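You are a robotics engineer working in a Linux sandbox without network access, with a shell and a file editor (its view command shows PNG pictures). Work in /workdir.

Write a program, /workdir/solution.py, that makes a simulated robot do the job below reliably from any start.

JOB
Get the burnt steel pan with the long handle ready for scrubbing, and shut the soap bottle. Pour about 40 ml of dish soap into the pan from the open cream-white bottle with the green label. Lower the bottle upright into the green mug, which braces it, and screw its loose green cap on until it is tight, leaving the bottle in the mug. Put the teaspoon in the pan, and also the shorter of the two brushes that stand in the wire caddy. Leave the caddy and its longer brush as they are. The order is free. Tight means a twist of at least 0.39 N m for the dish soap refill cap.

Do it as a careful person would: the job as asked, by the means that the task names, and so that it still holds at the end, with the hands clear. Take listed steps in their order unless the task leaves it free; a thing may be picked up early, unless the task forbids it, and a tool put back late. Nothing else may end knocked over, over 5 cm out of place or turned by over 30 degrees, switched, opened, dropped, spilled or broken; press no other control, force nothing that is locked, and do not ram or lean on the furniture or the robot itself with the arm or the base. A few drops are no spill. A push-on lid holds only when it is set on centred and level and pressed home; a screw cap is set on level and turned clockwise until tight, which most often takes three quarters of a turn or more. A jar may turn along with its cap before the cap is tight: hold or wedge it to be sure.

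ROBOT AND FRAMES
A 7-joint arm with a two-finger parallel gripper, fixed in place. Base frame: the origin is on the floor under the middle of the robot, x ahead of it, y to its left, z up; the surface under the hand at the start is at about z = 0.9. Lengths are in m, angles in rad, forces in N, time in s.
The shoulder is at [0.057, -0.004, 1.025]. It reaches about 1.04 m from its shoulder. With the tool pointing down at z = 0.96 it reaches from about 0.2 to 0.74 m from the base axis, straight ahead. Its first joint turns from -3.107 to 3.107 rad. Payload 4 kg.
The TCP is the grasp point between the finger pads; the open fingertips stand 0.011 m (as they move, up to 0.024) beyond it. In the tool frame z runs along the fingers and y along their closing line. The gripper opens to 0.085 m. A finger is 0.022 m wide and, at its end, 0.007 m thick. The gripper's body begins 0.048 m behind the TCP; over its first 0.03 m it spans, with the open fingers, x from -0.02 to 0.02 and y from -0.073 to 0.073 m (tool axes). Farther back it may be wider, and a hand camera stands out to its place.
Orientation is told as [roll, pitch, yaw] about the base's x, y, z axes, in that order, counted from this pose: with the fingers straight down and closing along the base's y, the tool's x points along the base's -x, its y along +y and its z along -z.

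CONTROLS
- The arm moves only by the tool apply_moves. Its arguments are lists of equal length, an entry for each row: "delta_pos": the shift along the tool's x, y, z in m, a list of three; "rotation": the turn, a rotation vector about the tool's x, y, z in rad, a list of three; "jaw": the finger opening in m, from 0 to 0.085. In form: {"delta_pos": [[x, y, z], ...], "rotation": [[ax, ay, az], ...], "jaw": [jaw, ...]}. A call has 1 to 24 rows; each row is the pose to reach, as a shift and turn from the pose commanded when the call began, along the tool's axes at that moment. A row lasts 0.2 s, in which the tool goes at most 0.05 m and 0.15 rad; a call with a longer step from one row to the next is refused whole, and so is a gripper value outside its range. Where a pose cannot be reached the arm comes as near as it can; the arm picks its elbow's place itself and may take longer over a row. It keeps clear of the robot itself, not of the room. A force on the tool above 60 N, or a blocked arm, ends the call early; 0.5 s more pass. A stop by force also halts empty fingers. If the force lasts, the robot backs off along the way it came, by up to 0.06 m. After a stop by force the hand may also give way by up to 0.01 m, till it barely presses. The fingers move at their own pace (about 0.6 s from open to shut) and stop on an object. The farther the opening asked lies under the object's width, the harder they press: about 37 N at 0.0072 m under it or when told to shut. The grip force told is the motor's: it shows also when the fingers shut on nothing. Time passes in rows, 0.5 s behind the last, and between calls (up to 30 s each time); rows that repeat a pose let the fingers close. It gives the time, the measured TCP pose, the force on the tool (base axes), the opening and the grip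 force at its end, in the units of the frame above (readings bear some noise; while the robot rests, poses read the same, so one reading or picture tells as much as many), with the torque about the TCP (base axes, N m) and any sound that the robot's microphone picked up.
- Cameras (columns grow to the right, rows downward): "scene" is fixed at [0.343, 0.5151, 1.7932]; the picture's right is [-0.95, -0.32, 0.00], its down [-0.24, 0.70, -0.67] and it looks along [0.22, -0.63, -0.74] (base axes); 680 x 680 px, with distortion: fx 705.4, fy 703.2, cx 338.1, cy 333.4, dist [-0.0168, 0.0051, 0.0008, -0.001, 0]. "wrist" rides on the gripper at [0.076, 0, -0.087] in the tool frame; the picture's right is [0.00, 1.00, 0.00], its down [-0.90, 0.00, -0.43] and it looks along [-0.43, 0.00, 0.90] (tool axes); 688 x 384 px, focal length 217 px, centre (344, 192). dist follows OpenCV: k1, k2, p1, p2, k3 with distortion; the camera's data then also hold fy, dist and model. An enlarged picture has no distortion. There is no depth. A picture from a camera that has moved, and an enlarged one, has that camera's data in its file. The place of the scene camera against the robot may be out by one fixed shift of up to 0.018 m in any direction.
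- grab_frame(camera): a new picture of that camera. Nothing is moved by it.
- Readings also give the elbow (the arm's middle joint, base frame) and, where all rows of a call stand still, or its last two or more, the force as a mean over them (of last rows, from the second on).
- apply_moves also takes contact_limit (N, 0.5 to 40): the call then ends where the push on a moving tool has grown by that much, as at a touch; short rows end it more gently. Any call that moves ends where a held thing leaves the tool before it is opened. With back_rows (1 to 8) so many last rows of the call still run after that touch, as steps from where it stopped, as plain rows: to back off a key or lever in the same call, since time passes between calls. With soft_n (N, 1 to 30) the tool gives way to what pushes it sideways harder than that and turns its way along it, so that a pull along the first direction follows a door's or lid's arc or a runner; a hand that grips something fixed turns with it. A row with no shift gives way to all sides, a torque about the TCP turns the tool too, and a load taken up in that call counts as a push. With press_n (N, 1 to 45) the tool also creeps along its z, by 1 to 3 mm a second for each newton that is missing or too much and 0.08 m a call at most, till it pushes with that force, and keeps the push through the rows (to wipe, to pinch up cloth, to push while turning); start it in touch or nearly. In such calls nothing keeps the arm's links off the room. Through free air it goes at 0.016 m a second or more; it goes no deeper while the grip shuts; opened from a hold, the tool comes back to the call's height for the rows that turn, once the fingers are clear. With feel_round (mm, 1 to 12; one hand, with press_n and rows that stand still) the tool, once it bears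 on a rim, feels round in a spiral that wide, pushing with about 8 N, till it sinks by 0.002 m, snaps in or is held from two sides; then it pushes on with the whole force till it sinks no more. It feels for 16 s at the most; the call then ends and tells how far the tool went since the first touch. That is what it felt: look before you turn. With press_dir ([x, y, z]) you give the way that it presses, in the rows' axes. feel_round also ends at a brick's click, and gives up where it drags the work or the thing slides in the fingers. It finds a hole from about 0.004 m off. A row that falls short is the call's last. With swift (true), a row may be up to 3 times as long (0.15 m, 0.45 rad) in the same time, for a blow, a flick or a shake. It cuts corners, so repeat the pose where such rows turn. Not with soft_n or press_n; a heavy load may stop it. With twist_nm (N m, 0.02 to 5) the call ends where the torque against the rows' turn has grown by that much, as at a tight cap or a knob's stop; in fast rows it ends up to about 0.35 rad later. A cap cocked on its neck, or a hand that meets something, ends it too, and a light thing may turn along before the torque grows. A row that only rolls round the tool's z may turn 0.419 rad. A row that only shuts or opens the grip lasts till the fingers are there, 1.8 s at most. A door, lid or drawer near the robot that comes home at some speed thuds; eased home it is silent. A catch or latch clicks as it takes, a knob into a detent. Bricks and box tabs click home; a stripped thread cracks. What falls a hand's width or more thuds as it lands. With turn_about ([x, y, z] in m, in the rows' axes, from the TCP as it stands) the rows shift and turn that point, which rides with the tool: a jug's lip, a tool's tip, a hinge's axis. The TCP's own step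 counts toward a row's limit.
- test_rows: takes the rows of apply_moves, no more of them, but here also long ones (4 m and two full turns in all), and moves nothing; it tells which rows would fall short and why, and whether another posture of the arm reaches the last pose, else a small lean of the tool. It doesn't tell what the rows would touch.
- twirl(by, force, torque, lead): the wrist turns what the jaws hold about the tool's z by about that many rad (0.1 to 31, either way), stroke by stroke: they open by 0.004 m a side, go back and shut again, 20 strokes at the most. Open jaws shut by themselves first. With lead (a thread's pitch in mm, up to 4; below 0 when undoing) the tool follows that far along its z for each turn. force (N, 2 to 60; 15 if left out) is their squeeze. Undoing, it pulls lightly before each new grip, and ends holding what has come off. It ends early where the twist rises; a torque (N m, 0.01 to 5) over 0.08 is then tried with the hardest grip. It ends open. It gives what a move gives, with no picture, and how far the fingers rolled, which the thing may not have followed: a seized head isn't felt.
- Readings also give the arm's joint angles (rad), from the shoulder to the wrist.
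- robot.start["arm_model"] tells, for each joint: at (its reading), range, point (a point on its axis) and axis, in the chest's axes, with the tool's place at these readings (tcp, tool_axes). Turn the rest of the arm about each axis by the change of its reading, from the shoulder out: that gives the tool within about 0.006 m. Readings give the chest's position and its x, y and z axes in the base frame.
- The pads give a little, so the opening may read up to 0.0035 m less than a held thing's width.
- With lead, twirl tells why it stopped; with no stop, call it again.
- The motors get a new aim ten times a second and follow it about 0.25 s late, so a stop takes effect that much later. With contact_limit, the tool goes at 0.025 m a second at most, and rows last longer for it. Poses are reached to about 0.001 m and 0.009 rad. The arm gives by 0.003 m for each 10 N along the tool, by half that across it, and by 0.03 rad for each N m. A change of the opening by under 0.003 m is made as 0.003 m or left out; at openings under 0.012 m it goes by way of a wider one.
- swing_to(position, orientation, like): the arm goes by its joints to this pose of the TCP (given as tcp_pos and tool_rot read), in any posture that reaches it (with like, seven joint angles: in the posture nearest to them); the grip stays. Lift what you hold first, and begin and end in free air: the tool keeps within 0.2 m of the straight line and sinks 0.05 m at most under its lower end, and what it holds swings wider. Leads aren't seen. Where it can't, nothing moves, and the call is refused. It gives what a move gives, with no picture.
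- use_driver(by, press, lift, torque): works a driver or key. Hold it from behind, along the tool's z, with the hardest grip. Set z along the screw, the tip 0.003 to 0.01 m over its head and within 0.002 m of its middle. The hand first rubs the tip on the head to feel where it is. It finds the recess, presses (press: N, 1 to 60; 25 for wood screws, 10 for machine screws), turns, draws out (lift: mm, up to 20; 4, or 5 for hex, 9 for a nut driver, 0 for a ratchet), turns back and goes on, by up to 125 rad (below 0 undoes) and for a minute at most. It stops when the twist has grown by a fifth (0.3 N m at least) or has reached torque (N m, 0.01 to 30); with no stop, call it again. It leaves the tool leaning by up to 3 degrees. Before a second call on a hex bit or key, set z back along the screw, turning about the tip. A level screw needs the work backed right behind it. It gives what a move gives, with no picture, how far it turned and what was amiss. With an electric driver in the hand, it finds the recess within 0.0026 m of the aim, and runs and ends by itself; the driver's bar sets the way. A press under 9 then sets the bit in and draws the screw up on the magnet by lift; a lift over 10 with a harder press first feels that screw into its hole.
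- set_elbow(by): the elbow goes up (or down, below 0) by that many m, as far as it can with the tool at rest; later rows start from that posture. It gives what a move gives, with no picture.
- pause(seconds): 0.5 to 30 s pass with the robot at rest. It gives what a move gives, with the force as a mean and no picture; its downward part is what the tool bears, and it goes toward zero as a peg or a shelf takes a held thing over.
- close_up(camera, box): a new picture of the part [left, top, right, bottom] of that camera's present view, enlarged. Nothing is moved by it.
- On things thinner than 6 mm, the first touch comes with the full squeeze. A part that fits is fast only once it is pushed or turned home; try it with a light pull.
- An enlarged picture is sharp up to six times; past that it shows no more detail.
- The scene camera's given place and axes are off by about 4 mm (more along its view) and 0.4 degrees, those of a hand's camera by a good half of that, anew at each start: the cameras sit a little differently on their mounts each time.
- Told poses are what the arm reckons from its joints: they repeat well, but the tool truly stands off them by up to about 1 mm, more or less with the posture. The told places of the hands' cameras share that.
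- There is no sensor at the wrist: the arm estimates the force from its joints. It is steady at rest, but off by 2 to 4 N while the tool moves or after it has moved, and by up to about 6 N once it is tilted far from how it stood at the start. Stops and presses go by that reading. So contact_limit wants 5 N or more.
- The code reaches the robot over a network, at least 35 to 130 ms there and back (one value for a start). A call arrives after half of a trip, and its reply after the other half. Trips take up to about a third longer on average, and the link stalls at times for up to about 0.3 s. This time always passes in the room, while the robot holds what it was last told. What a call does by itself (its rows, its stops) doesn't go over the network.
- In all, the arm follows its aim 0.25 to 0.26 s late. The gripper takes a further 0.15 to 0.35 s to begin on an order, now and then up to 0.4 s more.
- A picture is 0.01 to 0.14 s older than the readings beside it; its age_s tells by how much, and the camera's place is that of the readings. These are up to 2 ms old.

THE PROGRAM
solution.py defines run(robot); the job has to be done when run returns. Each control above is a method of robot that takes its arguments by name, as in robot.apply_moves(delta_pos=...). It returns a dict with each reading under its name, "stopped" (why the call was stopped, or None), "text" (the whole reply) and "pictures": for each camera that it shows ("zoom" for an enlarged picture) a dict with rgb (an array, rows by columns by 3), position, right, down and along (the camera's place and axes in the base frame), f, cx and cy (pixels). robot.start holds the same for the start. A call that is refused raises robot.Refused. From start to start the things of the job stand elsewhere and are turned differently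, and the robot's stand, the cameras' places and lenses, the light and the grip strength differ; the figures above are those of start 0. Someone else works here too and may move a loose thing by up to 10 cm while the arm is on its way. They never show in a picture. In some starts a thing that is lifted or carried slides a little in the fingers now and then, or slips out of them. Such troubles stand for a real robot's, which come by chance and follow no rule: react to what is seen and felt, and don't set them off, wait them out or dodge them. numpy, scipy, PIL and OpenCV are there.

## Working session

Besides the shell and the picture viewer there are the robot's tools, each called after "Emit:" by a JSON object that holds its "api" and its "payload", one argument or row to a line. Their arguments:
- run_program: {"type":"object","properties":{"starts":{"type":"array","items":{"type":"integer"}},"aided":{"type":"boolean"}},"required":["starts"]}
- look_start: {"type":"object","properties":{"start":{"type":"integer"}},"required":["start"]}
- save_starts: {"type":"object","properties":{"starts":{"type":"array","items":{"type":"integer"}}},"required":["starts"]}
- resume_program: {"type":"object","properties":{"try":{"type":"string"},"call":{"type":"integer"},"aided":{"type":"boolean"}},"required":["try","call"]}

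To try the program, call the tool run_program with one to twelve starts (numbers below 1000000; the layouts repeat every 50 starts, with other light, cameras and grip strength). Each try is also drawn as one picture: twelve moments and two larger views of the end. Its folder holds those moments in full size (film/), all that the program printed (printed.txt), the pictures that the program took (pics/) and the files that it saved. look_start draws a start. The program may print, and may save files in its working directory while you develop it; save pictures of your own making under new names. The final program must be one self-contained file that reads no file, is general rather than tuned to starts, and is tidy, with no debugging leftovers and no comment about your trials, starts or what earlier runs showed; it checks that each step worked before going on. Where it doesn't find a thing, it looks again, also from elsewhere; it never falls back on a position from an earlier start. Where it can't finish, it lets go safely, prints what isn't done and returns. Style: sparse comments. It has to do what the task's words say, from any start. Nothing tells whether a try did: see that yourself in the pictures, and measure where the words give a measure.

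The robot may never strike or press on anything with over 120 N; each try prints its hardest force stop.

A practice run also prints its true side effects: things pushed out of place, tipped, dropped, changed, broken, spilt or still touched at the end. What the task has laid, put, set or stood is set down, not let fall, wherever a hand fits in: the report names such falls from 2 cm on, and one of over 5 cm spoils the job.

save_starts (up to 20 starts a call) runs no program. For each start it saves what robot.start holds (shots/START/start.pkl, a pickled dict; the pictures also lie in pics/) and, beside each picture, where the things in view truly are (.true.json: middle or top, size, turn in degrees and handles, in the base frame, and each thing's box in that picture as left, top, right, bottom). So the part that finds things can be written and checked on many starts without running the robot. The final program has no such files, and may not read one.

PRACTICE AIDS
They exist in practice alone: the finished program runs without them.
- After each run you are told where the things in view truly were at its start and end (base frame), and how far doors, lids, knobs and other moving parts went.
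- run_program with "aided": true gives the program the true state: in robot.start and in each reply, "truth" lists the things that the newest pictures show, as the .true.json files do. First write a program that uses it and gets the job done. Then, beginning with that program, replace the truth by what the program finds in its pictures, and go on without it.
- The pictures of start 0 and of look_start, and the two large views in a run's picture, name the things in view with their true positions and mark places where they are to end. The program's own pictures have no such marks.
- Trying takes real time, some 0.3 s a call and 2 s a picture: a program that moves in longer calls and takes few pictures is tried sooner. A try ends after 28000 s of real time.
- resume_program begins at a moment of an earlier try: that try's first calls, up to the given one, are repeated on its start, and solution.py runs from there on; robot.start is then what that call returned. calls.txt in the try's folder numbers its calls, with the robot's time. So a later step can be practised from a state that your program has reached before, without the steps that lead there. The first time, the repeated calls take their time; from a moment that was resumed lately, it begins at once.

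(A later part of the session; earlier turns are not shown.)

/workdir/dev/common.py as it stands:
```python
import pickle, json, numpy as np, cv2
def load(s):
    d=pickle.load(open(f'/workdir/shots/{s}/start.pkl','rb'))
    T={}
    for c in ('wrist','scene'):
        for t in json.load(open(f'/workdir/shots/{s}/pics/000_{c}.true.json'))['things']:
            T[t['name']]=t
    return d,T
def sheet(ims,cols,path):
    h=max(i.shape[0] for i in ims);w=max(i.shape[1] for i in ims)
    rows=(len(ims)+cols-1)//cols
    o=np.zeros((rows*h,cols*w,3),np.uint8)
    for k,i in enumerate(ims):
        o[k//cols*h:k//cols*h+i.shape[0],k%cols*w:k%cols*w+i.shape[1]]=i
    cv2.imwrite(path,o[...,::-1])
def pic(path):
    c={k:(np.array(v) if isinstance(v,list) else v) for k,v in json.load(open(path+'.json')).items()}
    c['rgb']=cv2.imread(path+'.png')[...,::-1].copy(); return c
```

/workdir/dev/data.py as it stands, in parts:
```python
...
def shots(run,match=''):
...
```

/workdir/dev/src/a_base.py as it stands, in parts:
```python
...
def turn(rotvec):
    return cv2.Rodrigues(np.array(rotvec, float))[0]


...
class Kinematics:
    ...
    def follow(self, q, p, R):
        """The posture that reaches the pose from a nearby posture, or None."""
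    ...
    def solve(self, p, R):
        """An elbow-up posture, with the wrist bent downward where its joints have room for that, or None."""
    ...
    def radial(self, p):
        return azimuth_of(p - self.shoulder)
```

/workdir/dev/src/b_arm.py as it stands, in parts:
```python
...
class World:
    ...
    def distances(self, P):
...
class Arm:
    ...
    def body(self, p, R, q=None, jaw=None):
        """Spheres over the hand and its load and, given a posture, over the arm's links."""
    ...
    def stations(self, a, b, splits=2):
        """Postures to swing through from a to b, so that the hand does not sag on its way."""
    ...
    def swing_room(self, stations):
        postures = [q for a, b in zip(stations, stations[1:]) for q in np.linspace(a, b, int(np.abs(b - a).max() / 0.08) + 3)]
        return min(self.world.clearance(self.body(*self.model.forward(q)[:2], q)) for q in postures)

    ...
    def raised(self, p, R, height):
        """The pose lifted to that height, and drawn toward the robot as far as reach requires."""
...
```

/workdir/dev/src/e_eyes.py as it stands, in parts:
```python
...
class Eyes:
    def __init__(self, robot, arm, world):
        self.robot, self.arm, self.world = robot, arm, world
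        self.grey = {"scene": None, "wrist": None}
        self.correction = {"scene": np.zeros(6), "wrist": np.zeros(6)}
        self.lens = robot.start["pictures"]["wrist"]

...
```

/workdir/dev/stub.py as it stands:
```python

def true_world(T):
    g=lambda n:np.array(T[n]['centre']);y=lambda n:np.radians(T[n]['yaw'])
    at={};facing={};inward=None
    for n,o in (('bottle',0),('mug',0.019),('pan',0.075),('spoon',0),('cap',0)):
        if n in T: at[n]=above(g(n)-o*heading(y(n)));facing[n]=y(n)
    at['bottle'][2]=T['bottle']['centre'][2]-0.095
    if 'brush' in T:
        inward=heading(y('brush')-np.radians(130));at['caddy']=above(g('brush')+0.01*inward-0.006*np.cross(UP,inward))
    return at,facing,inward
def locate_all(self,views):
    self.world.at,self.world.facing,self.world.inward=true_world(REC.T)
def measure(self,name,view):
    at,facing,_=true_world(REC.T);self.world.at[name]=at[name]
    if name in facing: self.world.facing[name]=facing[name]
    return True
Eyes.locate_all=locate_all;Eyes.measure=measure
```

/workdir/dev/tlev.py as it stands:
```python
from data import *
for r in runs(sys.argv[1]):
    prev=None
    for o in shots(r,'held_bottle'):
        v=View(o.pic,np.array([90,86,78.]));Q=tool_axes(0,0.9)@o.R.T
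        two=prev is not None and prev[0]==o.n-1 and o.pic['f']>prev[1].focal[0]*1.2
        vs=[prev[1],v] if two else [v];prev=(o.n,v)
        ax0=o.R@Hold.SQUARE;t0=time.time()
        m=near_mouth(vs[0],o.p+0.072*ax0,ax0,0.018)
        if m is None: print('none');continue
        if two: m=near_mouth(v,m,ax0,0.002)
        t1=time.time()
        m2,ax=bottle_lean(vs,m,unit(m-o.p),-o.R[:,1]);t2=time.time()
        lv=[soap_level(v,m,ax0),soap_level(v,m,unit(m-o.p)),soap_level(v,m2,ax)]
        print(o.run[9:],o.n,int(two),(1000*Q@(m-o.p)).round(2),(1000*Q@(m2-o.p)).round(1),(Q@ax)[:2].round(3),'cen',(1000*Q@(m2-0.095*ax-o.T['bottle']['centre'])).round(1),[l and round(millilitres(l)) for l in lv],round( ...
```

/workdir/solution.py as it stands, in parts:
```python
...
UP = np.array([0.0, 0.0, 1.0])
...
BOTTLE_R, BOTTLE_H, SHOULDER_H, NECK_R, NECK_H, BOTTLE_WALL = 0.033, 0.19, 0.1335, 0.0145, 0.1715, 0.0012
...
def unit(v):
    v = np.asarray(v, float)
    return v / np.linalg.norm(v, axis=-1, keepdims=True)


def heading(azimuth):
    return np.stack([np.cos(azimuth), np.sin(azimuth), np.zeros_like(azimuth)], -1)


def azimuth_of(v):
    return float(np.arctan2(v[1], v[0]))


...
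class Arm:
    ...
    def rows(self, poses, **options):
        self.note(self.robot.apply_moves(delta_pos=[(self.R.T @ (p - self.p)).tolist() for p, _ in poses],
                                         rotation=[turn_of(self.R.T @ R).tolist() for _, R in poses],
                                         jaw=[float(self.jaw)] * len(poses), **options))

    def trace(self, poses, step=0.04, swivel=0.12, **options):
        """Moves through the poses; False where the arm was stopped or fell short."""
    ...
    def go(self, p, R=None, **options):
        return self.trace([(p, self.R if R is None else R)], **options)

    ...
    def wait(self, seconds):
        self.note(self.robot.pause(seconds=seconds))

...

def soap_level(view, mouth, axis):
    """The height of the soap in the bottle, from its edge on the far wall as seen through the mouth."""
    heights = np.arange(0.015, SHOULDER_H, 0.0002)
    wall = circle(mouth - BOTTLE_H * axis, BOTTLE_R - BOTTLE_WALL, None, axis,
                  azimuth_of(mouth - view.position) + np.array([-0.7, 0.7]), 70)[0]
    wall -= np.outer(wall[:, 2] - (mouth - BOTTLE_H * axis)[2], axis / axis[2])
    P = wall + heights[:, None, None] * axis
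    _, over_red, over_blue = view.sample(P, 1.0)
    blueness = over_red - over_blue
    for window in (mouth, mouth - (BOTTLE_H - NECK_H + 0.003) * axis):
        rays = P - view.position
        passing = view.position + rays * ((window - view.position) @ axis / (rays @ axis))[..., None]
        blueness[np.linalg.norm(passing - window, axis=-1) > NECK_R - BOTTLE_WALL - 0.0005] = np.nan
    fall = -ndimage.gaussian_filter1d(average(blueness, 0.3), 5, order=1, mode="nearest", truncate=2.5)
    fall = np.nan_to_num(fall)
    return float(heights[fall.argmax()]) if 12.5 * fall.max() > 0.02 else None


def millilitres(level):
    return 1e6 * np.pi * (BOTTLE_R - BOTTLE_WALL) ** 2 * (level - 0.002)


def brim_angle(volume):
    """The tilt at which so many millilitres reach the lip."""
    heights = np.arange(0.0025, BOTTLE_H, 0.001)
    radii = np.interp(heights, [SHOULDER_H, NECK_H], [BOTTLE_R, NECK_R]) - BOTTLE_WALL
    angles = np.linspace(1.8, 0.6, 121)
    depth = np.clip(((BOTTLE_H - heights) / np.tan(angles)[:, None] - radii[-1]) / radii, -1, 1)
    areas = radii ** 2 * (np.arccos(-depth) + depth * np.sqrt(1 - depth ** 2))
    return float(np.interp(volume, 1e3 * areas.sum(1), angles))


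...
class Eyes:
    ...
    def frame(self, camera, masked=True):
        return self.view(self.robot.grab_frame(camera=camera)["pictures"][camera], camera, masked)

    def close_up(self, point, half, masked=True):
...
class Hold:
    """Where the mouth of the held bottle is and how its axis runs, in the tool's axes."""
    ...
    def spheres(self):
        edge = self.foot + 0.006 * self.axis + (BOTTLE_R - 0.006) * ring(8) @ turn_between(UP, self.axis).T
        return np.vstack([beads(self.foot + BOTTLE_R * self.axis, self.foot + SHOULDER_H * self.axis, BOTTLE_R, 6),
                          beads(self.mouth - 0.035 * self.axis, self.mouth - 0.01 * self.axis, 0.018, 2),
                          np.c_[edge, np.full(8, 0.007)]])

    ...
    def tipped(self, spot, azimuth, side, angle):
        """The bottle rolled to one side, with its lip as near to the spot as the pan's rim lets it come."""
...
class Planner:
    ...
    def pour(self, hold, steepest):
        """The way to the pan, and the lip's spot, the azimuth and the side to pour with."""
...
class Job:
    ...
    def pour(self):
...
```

```bash
cd /workdir/dev; python - <<'E'
s=open('src/d_fit.py').read()
a=s.index('def bottle_lean');b=s.index('def soap_level')
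s=s[:a]+s[b:]
s=s.replace('''    soapy = np.flatnonzero(blueness > np.percentile(blueness, 10) + 0.1)
    if len(soapy) < 15:
        return None
    onset = len(seen) - len(soapy)
''','''    soapy = np.flatnonzero(blueness > np.minimum.accumulate(blueness) + 0.1)
    if len(soapy) < 15:
        return None
''').replace('- onset + 20','- soapy[0] + 20')
a=s.index('def brim_angle')
s=s[:a]+'''def capacity(angles):
    """How many millilitres the bottle keeps at these tilts."""
    heights = np.arange(0.0025, BOTTLE_H, 0.001)
    radii = np.interp(heights, [SHOULDER_H, NECK_H], [BOTTLE_R, NECK_R]) - BOTTLE_WALL
    depth = np.clip(((BOTTLE_H - heights) / np.tan(angles)[..., None] - radii[-1]) / radii, -1, 1)
    return 1e3 * np.sum(radii ** 2 * (np.arccos(-depth) + depth * np.sqrt(1 - depth ** 2)), axis=-1)


def brim_angle(volume):
    """The tilt at which so many millilitres reach the lip."""
    angles = np.linspace(1.8, 0.6, 121)
    return float(np.interp(volume, capacity(angles), angles))
'''
open('src/d_fit.py','w').write(s)
s=open('tlev.py').read().replace("m2,ax=bottle_lean(vs,m,unit(m-o.p),-o.R[:,1])","m2,ax=m,unit(ax0+(m-o.p-0.072*ax0-0.0015*heading(azimuth_of(o.R[:,2])))*[1,1,0]/0.105)").replace("soap_level(v,m,unit(m-o.p)),","").replace("print(o.run[9:],o.n,int(two),(1000*Q@(m-o.p)).round(2),","two or print(o.run[9:],o.n,")
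open('tlev.py','w').write(s)
E
python tlev.py 021,022
cat > x2.py <<'E'

def run(robot):
    J=Job(robot);a=J.arm;a.jaw=0.0;W=J.world
    J.eyes.frame('scene');J.eyes.locate_all(None);del W.at['bottle']
    if SINK: W.at['pan']=np.array([0.46,0.07,0.9]);del W.facing['pan']
    H=Hold(0.072*Hold.SQUARE,Hold.SQUARE);a.load=H.spheres()
    way,st=J.plan.pour(H,1.6);a.trace(way)
    def gauge():
        a.go(*way[-1]);a.wait(1.0)
        v=J.eyes.close_up(a.p+a.R@H.mouth,0.025,False);m=near_mouth(v,a.p+a.R@H.mouth,a.R@H.axis,0.006)
        l=soap_level(v,m,a.R@H.axis)
        return l and round(millilitres(l),1)
    V=gauge();print(V)
    for E,n in DOSES:
        ang=brim_angle(V-E)
        a.trace([H.tipped(*st,x) for x in np.linspace(0,brim_angle(V),16)[1:]]);t0=a.time;a.go(*H.tipped(*st,ang));t1=a.time
        real=np.arccos((a.R@H.axis)[2])
        a.rows([(a.p,a.R)]*n+[H.tipped(*st,x) for x in np.linspace(ang,1.0,6)[1:]]);t2=a.time
        a.trace([H.tipped(*st,x) for x in np.linspace(1.0,0,10)[1:]])
        V2=gauge()
        print(E,n,'real',(V-capacity(real)).round(1),round(t1-t0,2),round(t2-t1,2),V2,round(V-V2,1));V=V2
E
bx(){ cat src/[a-g]_*.py $1 rec.py stub.py | sed 's/self.lens = robot.start\["pictures"\]\["wrist"\]/self.lens = dict(f=217.2,cx=344,cy=192,rgb=np.zeros((384,688,3)))/' > ../solution.py; }
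bx x2.py; echo "SINK=True;DOSES=[(70,15)]" >> ../solution.py; sed -n 28,34p ../runs/021_start1/calls.txt
```

```text
1 27 [ 0.2  0.9 74.2] [-0.012  0.009] cen [1.  0.1 2.9] [296, 287] 1.1 0.0
1 29 [ 0.6  1.1 73.6] [-0.008  0.01 ] cen [1.4 0.4 3.1] [296, 290] 0.8 0.0
1 32 [ 0.7  1.1 74.2] [-0.008  0.01 ] cen [1.  0.9 3.1] [294, 289] 0.8 0.0
1 41 [ 0.6  1.2 74.1] [-0.009  0.012] cen [1.6 0.3 2.8] [291, 286] 0.8 0.0
1 86 [ 1.3  1.1 73.9] [-0.001  0.011] cen [0.6 0.2 2.4] [268, 269] 0.6 0.0
1 89 [ 0.7  0.7 74.2] [-0.008  0.007] cen [0.8 0.4 2.6] [263, 256] 0.8 0.0
17 30 [ 1.4 -0.2 73.4] [-0.001 -0.001] cen [ 1.1 -0.4  1.9] [293, 292] 0.8 0.0
17 32 [ 1.4 -0.2 73.2] [-0.001 -0.002] cen [ 1.2 -0.4  2.1] [293, 293] 0.8 0.0
17 35 [ 1.4  0.  73.2] [-0.001  0.   ] cen [ 1.5 -0.6  2.2] [293, 293] 1.0 0.0
17 86 [ 1.6 -0.6 73.9] [ 0.001 -0.005] cen [ 1.1 -0.2  1.9] [243, 244] 1.0 0.0
17 89 [ 1.8 -0.1 72.8] [ 0.003 -0.001] cen [ 1.4 -0.2  0.9] [242, 245] 0.9 0.0
17 5 [ 1.4  0.1 73.3] [-0.001  0.001] cen [ 1.2 -0.4  1.9] [291, 291] 0.9 0.0
17 8 [ 1.9  0.3 72.9] [0.004 0.003] cen [ 0.9 -0.1  1.8] [290, 293] 0.9 0.0
17 21 [ 1.8 -0.1 72.6] [ 0.003 -0.001] cen [ 1. -0.  1.] [274, 276] 0.9 0.0
17 24 [ 2.4 -0.  71.9] [ 0.009 -0.   ] cen [1.  0.2 0.7] [269, 277] 0.9 0.0
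17 37 [-3.9 -0.7 70.3] [-0.051 -0.006] cen [ 1.4 -0.2  1.7] [300, 250] 0.8 0.0
17 40 [-3.4 -0.2 70.6] [-0.047 -0.002] cen [1.  0.3 2.2] [296, 251] 0.9 0.0
17 53 [-6.9 -0.6 64.5] [-0.08  -0.006] cen [1.4 0.2 2.7] [319, 234] 0.7 0.0
17 56 [-6.8 -0.6 65.1] [-0.079 -0.005] cen [1.1 0.2 2.4] [315, 228] 0.6 0.0
17 95 [-13.2  -1.1  56.9] [-0.139 -0.01 ] cen [ 3.4 -0.1  3. ] [None, 89] 0.6 0.0
17 98 [-14.6  -0.8  52.7] [-0.152 -0.007] cen [5.9 0.2 2.7] [None, None] 0.6 0.0
28 66.5 s apply_moves
29 66.6 s close_up
30 67.1 s close_up
31 72.1 s apply_moves
32 72.2 s close_up
33 72.8 s close_up
34 78.3 s apply_moves
```

Emit:
{"api": "resume_program", "payload": {
  "try": "021_start1",
  "call": 30,
  "aided": true
}}

```text
start 1: the program ran to its end; ended at 74 s after 12 calls; force stops 0; side effects: refill is still touched; picture: runs/023_start1/film.png
truly, at the start (base frame, m): dish soap refill bottle middle [0.551, -0.194, 0.995], turned 156.0 degrees; burnt milk pan middle [0.763, -0.125, 0.949], turned 90.0 degrees; used mug middle [0.237, -0.161, 0.947], turned 8.0 degrees; used teaspoon middle [0.465, -0.278, 0.907], turned -2.0 degrees; coconut fibre pot brush middle [0.763, 0.185, 1.004], turned 130.0 degrees; tap spout middle [0.673, 0.368, 1.193], turned to 0.0 degrees (shut 0.0, open 55.0)
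truly, at the end (base frame, m): dish soap refill bottle middle [0.451, 0.077, 1.12], turned -173.0 degrees; burnt milk pan middle [0.763, -0.125, 0.949], turned 90.0 degrees; used mug middle [0.237, -0.161, 0.947], turned 8.0 degrees; used teaspoon middle [0.465, -0.278, 0.907], turned -2.0 degrees; coconut fibre pot brush middle [0.763, 0.185, 1.004], turned 130.0 degrees; dish soap refill cap middle [0.48, -0.1, 0.909], turned -90.0 degrees; clip jaw middle [0.723, 0.116, 0.924], turned to -0.0 degrees (shut -20.0, open 24.0); soap pump middle [0.791, 0.076, 1.051], slid to -0.0 (shut 0.0, open 0.011); wire hanging clip middle [0.747, 0.117, 0.935], turned -90.0 degrees; pump collar middle [0.798, 0.076, 0.985], turned -91.0 degrees; tap spout middle [0.673, 0.368, 1.193], turned to 0.0 degrees (shut 0.0, open 55.0); wooden dish brush middle [0.81, 0.19, 1.03], turned 146.0 degrees; soap dispenser middle [0.798, 0.076, 0.98], turned -91.0 degrees; striped knitted scrubber middle [0.729, 0.12, 0.86], its own corners [[0.726, 0.163, 0.813], [0.727, 0.087, 0.805], [0.735, 0.076, 0.906], [0.728, 0.151, 0.915]], 15% lying open; tap lever middle [0.782, 0.28, 1.033], turned to 0.0 degrees (shut 0.0, open 18.0); wire sink caddy middle [0.805, 0.133, 0.958], turned -90.0 degrees
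truly, parts that move: tap spout turns from 0 (shut) to 55 (open) degrees: 0 at the start, 0 to 0 on the way, 0 at the end; soap pump slides from 0 (shut) to 11 (open) mm: -0 at the start, -0 to -0 on the way, -0 at the end; clip jaw turns from -20 (shut) to 24 (open) degrees: -0 at the start, -0 to -0 on the way, -0 at the end; cutlery unit drawer slides from 0 (shut) to 565 (open) mm: 0 at the start, 0 to 0 on the way, 0 at the end; tap lever turns from 0 (shut) to 18 (open) degrees: 0 at the start, 0 to 0 on the way, 0 at the end
294.5
70 15 real 76.3 0.8 4.6 276.7 17.8
```

```bash
cd /workdir/dev; cat > bx.sh <<'E'
cat src/[a-g]_*.py $1 rec.py $2 | sed 's/self.lens = robot.start\["pictures"\]\["wrist"\]/self.lens = dict(f=217.2,cx=344,cy=192,rgb=np.zeros((384,688,3)))/' > ../solution.py
E
sed -i 's/\[0.46,0.07,0.9\]/[0.58,-0.17,0.9]/' x2.py; sh bx.sh x2.py stub.py; echo "SINK=True;DOSES=[(100,15)]" >> ../solution.py
```

```text
(no output)
```

Emit:
{"api": "resume_program", "payload": {
  "try": "021_start1",
  "call": 30,
  "aided": true
}}

```text
start 1: the program ran to its end; ended at 74 s after 12 calls; force stops 0; side effects: spilled 35 ml or g; refill is still touched; something was spilt; picture: runs/024_start1/film.png
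truly, at the start (base frame, m): dish soap refill bottle middle [0.551, -0.194, 0.995], turned 156.0 degrees; burnt milk pan middle [0.763, -0.125, 0.949], turned 90.0 degrees; used mug middle [0.237, -0.161, 0.947], turned 8.0 degrees; used teaspoon middle [0.465, -0.278, 0.907], turned -2.0 degrees; coconut fibre pot brush middle [0.763, 0.185, 1.004], turned 130.0 degrees; tap spout middle [0.673, 0.368, 1.193], turned to 0.0 degrees (shut 0.0, open 55.0)
truly, at the end (base frame, m): dish soap refill bottle middle [0.575, -0.159, 1.12], turned 159.0 degrees; burnt milk pan middle [0.763, -0.125, 0.949], turned 90.0 degrees; used mug middle [0.237, -0.161, 0.947], turned 8.0 degrees; used teaspoon middle [0.465, -0.278, 0.907], turned -2.0 degrees; coconut fibre pot brush middle [0.763, 0.185, 1.004], turned 130.0 degrees; dish soap refill cap middle [0.48, -0.1, 0.909], turned -90.0 degrees; soap pump middle [0.791, 0.076, 1.051], slid to -0.0 (shut 0.0, open 0.011); pump collar middle [0.798, 0.076, 0.985], turned -91.0 degrees; soap dispenser middle [0.798, 0.076, 0.98], turned -91.0 degrees; clip jaw middle [0.723, 0.116, 0.924], turned to -0.0 degrees (shut -20.0, open 24.0); wire hanging clip middle [0.747, 0.117, 0.935], turned -90.0 degrees; greasy dinner plate middle [0.575, -0.47, 0.912], turned -90.0 degrees; wire sink caddy middle [0.805, 0.133, 0.958], turned -90.0 degrees; striped knitted scrubber middle [0.729, 0.12, 0.86], its own corners [[0.726, 0.163, 0.813], [0.727, 0.087, 0.805], [0.735, 0.076, 0.906], [0.728, 0.151, 0.915]], 15% lying open; wooden dish brush middle [0.81, 0.19, 1.03], turned 146.0 degrees; cutlery unit drawer middle [0.448, -0.38, 0.777], slid to 0.0 (shut 0.0, open 0.565)
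truly, parts that move: tap spout turns from 0 (shut) to 55 (open) degrees: 0 at the start, 0 to 0 on the way, 0 at the end; soap pump slides from 0 (shut) to 11 (open) mm: -0 at the start, -0 to -0 on the way, -0 at the end; clip jaw turns from -20 (shut) to 24 (open) degrees: -0 at the start, -0 to -0 on the way, -0 at the end; cutlery unit drawer slides from 0 (shut) to 565 (open) mm: 0 at the start, 0 to 0 on the way, 0 at the end
294.5
100 15 real 101.5 0.8 4.6 257.6 36.9
```

```bash
cd /workdir/dev; grep "twist\|stroke\|cap on" ../runs/021_start1/log.txt | cut -c1-100; grep "cap\[" ../runs/021_start1/log.txt | sed 's/ p.*F/ /' | cut -c1-200; tail -22 ../runs/021_start17/log.txt | cut -c1-170; python - <<'E'
from data import *
o=list(shots('021_start17'))[-1];a=o.arm;W=a.world;W.at,W.facing,W.inward=o.at,o.facing,o.inward
print(o.tag,a.q,W.at);level,under=a.R,a.R.T@(W.at.pop('cap')-a.p)*[1,0,1]
a.p=a.p-0.05*a.R[:,2];a.q=a.model.follow(a.q,a.p,a.R)
mouth=W.at['bottle']+BOTTLE_H*UP;R=turn(UP*(a.model.radial(mouth)+1.4-azimuth_of(level[:,0])))@level;p=mouth+0.045*UP-R@under
goal=a.model.solve(p,R);print(goal)
for h in (0,.16,.24,.3,.36):
    f,s=a.raised(a.p,a.R,h),a.raised(p,R,h);A,B=a.model.follow(a.q,f,a.R),a.model.follow(goal,s,R)
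    print(h,A is None,B is None,a.swing_room([A]+a.stations(A,B)),a.swing_room([A,A]),a.swing_room([B,B]))
S=a.body(p,R,goal);print([(n,(d-S[:,3]).min().round(3)) for n,d in W.distances(S[:,:3])])
E
```

```text
  cap on [-0.      0.0004 -0.01  ] stopped in row 11: the force on the tool changed by as much as wa
  stroke [ 0.0012 -0.0003 -0.0122] None [0.04 0.05 0.11] [ 0.   2.  12.7]
  twist 0.0 [-4.2  3.7 42.9] [ 0.0007 -0.001   0.0229]
  twist 0.04 [-3.3  1.6 45.5] [ 0.0005 -0.0011  0.0228]
  twist -0.08 [-2.7  3.7 45.1] [ 0.0004 -0.0013  0.0227]
  twist 0.18 [-1.8  3.  42.6] [ 0.0002 -0.0009  0.0226]
  twist 0.15 [-3.4  4.8 46.9] [ 0.0002 -0.0009  0.0225]
  twist 0.08 [-3.9  4.9 45.8] [ 0.0004 -0.0007  0.0226]
  twist 0.07 [-1.2  5.4 45.8] [ 0.0004 -0.0006  0.0225]
  twist 0.03 [-2.8  5.4 44.9] [ 0.0005 -0.0008  0.0224]
  twist 0.04 [-1.4  3.5 43.4] [ 0.0005 -0.0007  0.0223]
  twist -0.11 [-0.3  3.2 43.8] [ 0.0003 -0.0004  0.0223]
  twist 0.01 [-1.9  2.8 45.4] [ 0.0005 -0.0006  0.0222]
  twist 0.04 [-1.   2.5 45. ] [ 0.0006 -0.0007  0.0221]
  twist 0.1 [-0.7  2.9 44.5] [ 0.0004 -0.0009  0.0219]
  twist -0.03 [-0.2  3.7 44.4] [ 0.0005 -0.0008  0.0218]
  twist 0.02 [-0.9  2.9 45. ] [ 0.0004 -0.0012  0.0217]
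  twist 0.11 [ 0.9  4.5 43.7] [ 0.0004 -0.0014  0.0216]
  twist 0.02 [ 0.7  5.  44.6] [ 0.     -0.0013  0.0216]
  twist 0.05 [ 0.6  5.2 46.9] [ 0.     -0.0013  0.0215]
  twist 0.07 [ 1.5  3.5 44.3] [-0.0003 -0.0012  0.0215]
  twist 0.1 [ 1.2  1.6 44.1] [-0.0002 -0.0011  0.0214]
  twist 0.21 [-2.8  3.5 44.9] [ 0.0003 -0.0009  0.021 ]
  twist -0.03 [-2.7  4.  44.8] [ 0.0003 -0.0005  0.0208]
  twist 0.21 [-2.8  4.1 43.9] [ 0.0007 -0.0006  0.0208]
  twist 0.22 [-2.3  4.9 43.7] [ 0.0009 -0.0003  0.0207]
  twist 0.43 [-2.4  3.3 44.5] [ 0.001  -0.0008  0.0206]
  twist 0.42 [-1.5  2.4 43.2] [ 0.001  -0.0007  0.0205]
  twist 0.39 [ 0.4  3.7 43.6] [ 0.0011 -0.0018  0.0206]
  twists [ 0.21 -0.03  0.21  0.22  0.43  0.42  0.39]
1 8.9 swing_to survey/outlook/travel/swing [-0.5, 0.2, 0.5]   cap[0.48, -0.1, 0.909] y-90 t0
108 183.4 apply_moves set_cap/go [-0.3, 0.1, -2.0]   cap[0.48, -0.1, 0.959] y-90 t0
109 185.4 apply_moves set_cap/travel/go [0.7, 0.9, -1.5]   cap[0.479, -0.1, 1.181] y-90 t0
110 190.2 swing_to set_cap/travel/swing [0.7, 0.3, -1.2]   cap[0.219, -0.165, 1.182] y-42 t0
111 191.6 apply_moves set_cap/travel/go [-0.3, 0.3, -0.2]   cap[0.219, -0.164, 1.151] y-41 t0
112 0.0 close_up set_cap/close_up None   cap[0.219, -0.163, 1.151] y-41 t0
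113 192.6 apply_moves set_cap/settle/go [0.6, 0.2, 0.5]   cap[0.219, -0.164, 1.111] y-42 t0
114 195.5 apply_moves set_cap/feel/go [-0.8, 1.0, 0.9] stopped in row 11: the force on the tool changed by as much as was asked; the commanded pose now lies on the row's line, as far along as the tool
115 200.3 apply_moves set_cap/spin [0.0, 2.0, 12.7]   bottle[0.22, -0.164, 1.002] y153 t0 cap[0.22, -0.165, 1.094] y158 t0
116 202.1 apply_moves set_cap/grip [0.2, 0.1, -0.1]   cap[0.22, -0.164, 1.094] y158 t0
123 215.4 apply_moves tighten [-3.8, 4.2, 43.4]   cap[0.221, -0.165, 1.094] y158 t0
124 216.6 apply_moves tighten/spin [-4.2, 3.7, 42.9]   cap[0.221, -0.165, 1.094] y151 t0
125 217.8 apply_moves tighten/spin [-3.3, 1.6, 45.5]   cap[0.221, -0.164, 1.094] y142 t0
126 219.1 apply_moves tighten/spin [-2.7, 3.7, 45.1]   cap[0.22, -0.165, 1.094] y135 t0
127 220.3 apply_moves tighten/spin [-1.8, 3.0, 42.6]   bottle[0.22, -0.165, 1.002] y152 t0 mug[0.237, -0.162, 0.947] y8 t0 cap[0.22, -0.165, 1.094] y126 t0
128 221.5 apply_moves tighten/spin [-3.4, 4.8, 46.9]   cap[0.22, -0.165, 1.094] y118 t0
129 222.7 apply_moves tighten/spin [-3.9, 4.9, 45.8]   mug[0.238, -0.162, 0.947] y8 t0 cap[0.22, -0.165, 1.094] y111 t0
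130 224.0 apply_moves tighten/spin [-1.2, 5.4, 45.8]   mug[0.238, -0.162, 0.947] y7 t0 cap[0.22, -0.165, 1.093] y102 t0
131 225.4 apply_moves tighten/spin [-2.8, 5.4, 44.9]   cap[0.22, -0.165, 1.093] y94 t0
132 226.6 apply_moves tighten/spin [-1.4, 3.5, 43.4]   cap[0.22, -0.165, 1.093] y86 t0
133 227.8 apply_moves tighten/spin [-0.3, 3.2, 43.8]   cap[0.22, -0.165, 1.093] y78 t0
134 229.0 apply_moves tighten/spin [-1.9, 2.8, 45.4]   cap[0.22, -0.165, 1.093] y71 t0
135 230.3 apply_moves tighten/spin [-1.0, 2.5, 45.0]   cap[0.22, -0.165, 1.093] y63 t0
136 231.5 apply_moves tighten/spin [-0.7, 2.9, 44.5]   cap[0.22, -0.165, 1.093] y55 t0
137 232.7 apply_moves tighten/spin [-0.2, 3.7, 44.4]   cap[0.22, -0.165, 1.093] y47 t0
138 233.9 apply_moves tighten/spin [-0.9, 2.9, 45.0]   cap[0.22, -0.166, 1.093] y39 t0
139 235.1 apply_moves tighten/spin [0.9, 4.5, 43.7]   cap[0.22, -0.166, 1.093] y31 t0
140 236.3 apply_moves tighten/spin [0.7, 5.0, 44.6]   cap[0.22, -0.166, 1.093] y23 t0
141 237.6 apply_moves tighten/spin [0.6, 5.2, 46.9]   mug[0.238, -0.163, 0.947] y7 t0 cap[0.22, -0.166, 1.092] y15 t0
142 238.8 apply_moves tighten/spin [1.5, 3.5, 44.3]   bottle[0.22, -0.165, 1.002] y151 t0 cap[0.22, -0.166, 1.092] y7 t0
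143 240.0 apply_moves tighten/spin [1.2, 1.6, 44.1]   cap[0.22, -0.165, 1.092] y-1 t0
144 241.4 apply_moves tighten/go [-0.1, 0.4, -1.9] stopped in row 5: the held thing left the tool; the commanded pose is now the measured one  cap[0.22, -0.165, 1.093] y-2 t0
152 254.6 apply_moves tighten [-3.9, 3.4, 45.3]   bottle[0.221, -0.166, 1.002] y151 t0 cap[0.221, -0.166, 1.092] y-2 t0
153 255.9 apply_moves tighten/spin [-2.8, 3.5, 44.9]   bottle[0.22, -0.166, 1.002] y151 t0 cap[0.221, -0.166, 1.092] y-10 t0
154 257.1 apply_moves tighten/spin [-2.7, 4.0, 44.8]   cap[0.221, -0.167, 1.092] y-18 t0
155 258.3 apply_moves tighten/spin [-2.8, 4.1, 43.9]   bottle[0.221, -0.166, 1.002] y151 t0 cap[0.221, -0.166, 1.092] y-25 t0
156 259.5 apply_moves tighten/spin [-2.3, 4.9, 43.7]   bottle[0.221, -0.166, 1.002] y149 t0 mug[0.238, -0.163, 0.947] y6 t0 cap[0.221, -0.166, 1.092] y-33 t0
157 260.8 apply_moves tighten/spin [-2.4, 3.3, 44.5]   bottle[0.221, -0.166, 1.002] y147 t0 mug[0.238, -0.164, 0.947] y5 t0 cap[0.221, -0.167, 1.092] y-38 t0
158 262.1 apply_moves tighten/spin [-1.5, 2.4, 43.2]   bottle[0.221, -0.166, 1.002] y146 t0 mug[0.239, -0.164, 0.947] y5 t0 cap[0.221, -0.166, 1.092] y-40 t0
159 263.3 apply_moves tighten/spin [0.4, 3.7, 43.6]   bottle[0.221, -0.166, 1.002] y144 t0 mug[0.239, -0.164, 0.947] y4 t0 cap[0.221, -0.166, 1.092] y-41 t0
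160 264.6 apply_moves tighten/go [-1.2, 0.4, -1.4] stopped in row 5: the held thing left the tool; the commanded pose is now the measured one  bottle[0.221, -0.166, 1.002] y143 t0 cap[0.221, -0.166, 1
106 157.0 apply_moves set_cap/grip p[0.4337, -0.0892, 1.1225] w0.0524 F[-0.8, 0.6, -1.1]   
107 158.2 apply_moves set_cap/travel/go p[0.434, -0.0889, 1.2002] w0.0524 F[-0.9, -0.2, -0.3]   
108 160.8 swing_to set_cap/travel/swing p[0.4994, -0.1213, 0.9802] w0.0524 F[0.3, -0.1, -2.3]   
109 0.0 close_up set_cap/check:cap/glance:cap/close_up pNone w0.0000 FNone   
110 164.1 apply_moves set_cap/feel/go p[0.4831, -0.1032, 0.9242] w0.0524 F[-0.7, 0.7, -2.2]   
111 166.0 apply_moves set_cap/grip p[0.4834, -0.1035, 0.9257] w0.0357 F[-0.4, 1.3, 0.0]   cap[0.48, -0.1, 0.909] y-90 t1
112 0.0 close_up set_cap/close_up pNone w0.0000 FNone   
113 167.5 apply_moves set_cap/go p[0.4962, -0.1185, 0.9702] w0.0357 F[0.3, 0.9, -3.7]   cap[0.493, -0.115, 0.954] y-90 t1
  Traceback (most recent call last):
  File "solution.py", line 1081, in run
    try: run0(REC)
         ~~~~^^^^^
  File "solution.py", line 1036, in run
    step()
    ~~~~^^
  File "solution.py", line 937, in set_cap
    arm.travel(mouth + 0.045 * UP - R @ under, R)
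    ~~~~~~~~~~^^^^^^^^^^^^^^^^^^^^^^^^^^^^^^^^^^^
  File "solution.py", line 395, in travel
    raise Trouble("no free way was found")
<run_path>.Trouble: no free way was found

set_cap/close_up [-0.37   0.667 -0.005  1.381 -0.173  1.454 -0.415] {'bottle': array([ 0.397, -0.089,  0.907]), 'mug': array([ 0.39751303, -0.09027407,  0.9       ]), 'pan': array([ 0.7998598 , -0.16255904,  0.9       ]), 'spoon': array([ 0.548, -0.263,  0.9  ]), 'cap': array([ 0.48, -0.1 ,  0.9 ]), 'caddy': array([0.773, 0.179, 0.9  ])}
[0.073546   0.18017615 0.016946   1.34432287 0.35630152 1.79601737
 1.13451128]
0 False False -0.005730960740656932 0.038045614100536626 0.04570864791796794
0.16 False False 0.007833518181561753 0.04619974933693245 0.04570864791796794
0.24 False False 0.01674368006324829 0.01800185799308802 0.04570864791796794
0.3 False False 0.005894176558553631 0.038045614100536626 0.07800612127451587
0.36 False False -0.005730960740656932 0.038045614100536626 0.04570864791796794
[('counter', np.float64(0.165)), ('bottle', np.float64(0.101)), ('bottle', np.float64(0.083)), ('bottle', np.float64(0.046)), ('mug', np.float64(0.152)), ('mug', np.float64(0.162)), ('spoon', np.float64(0.281)), ('pan', np.float64(0.36)), ('pan', np.float64(0.436)), ('wall', np.float64(0.392)), ('caddy', np.float64(0.34)), ('caddy', np.float64(0.326)), ('caddy', np.float64(0.299)), ('caddy', np.float64(0.287)), ('tap', np.float64(0.302))]
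```

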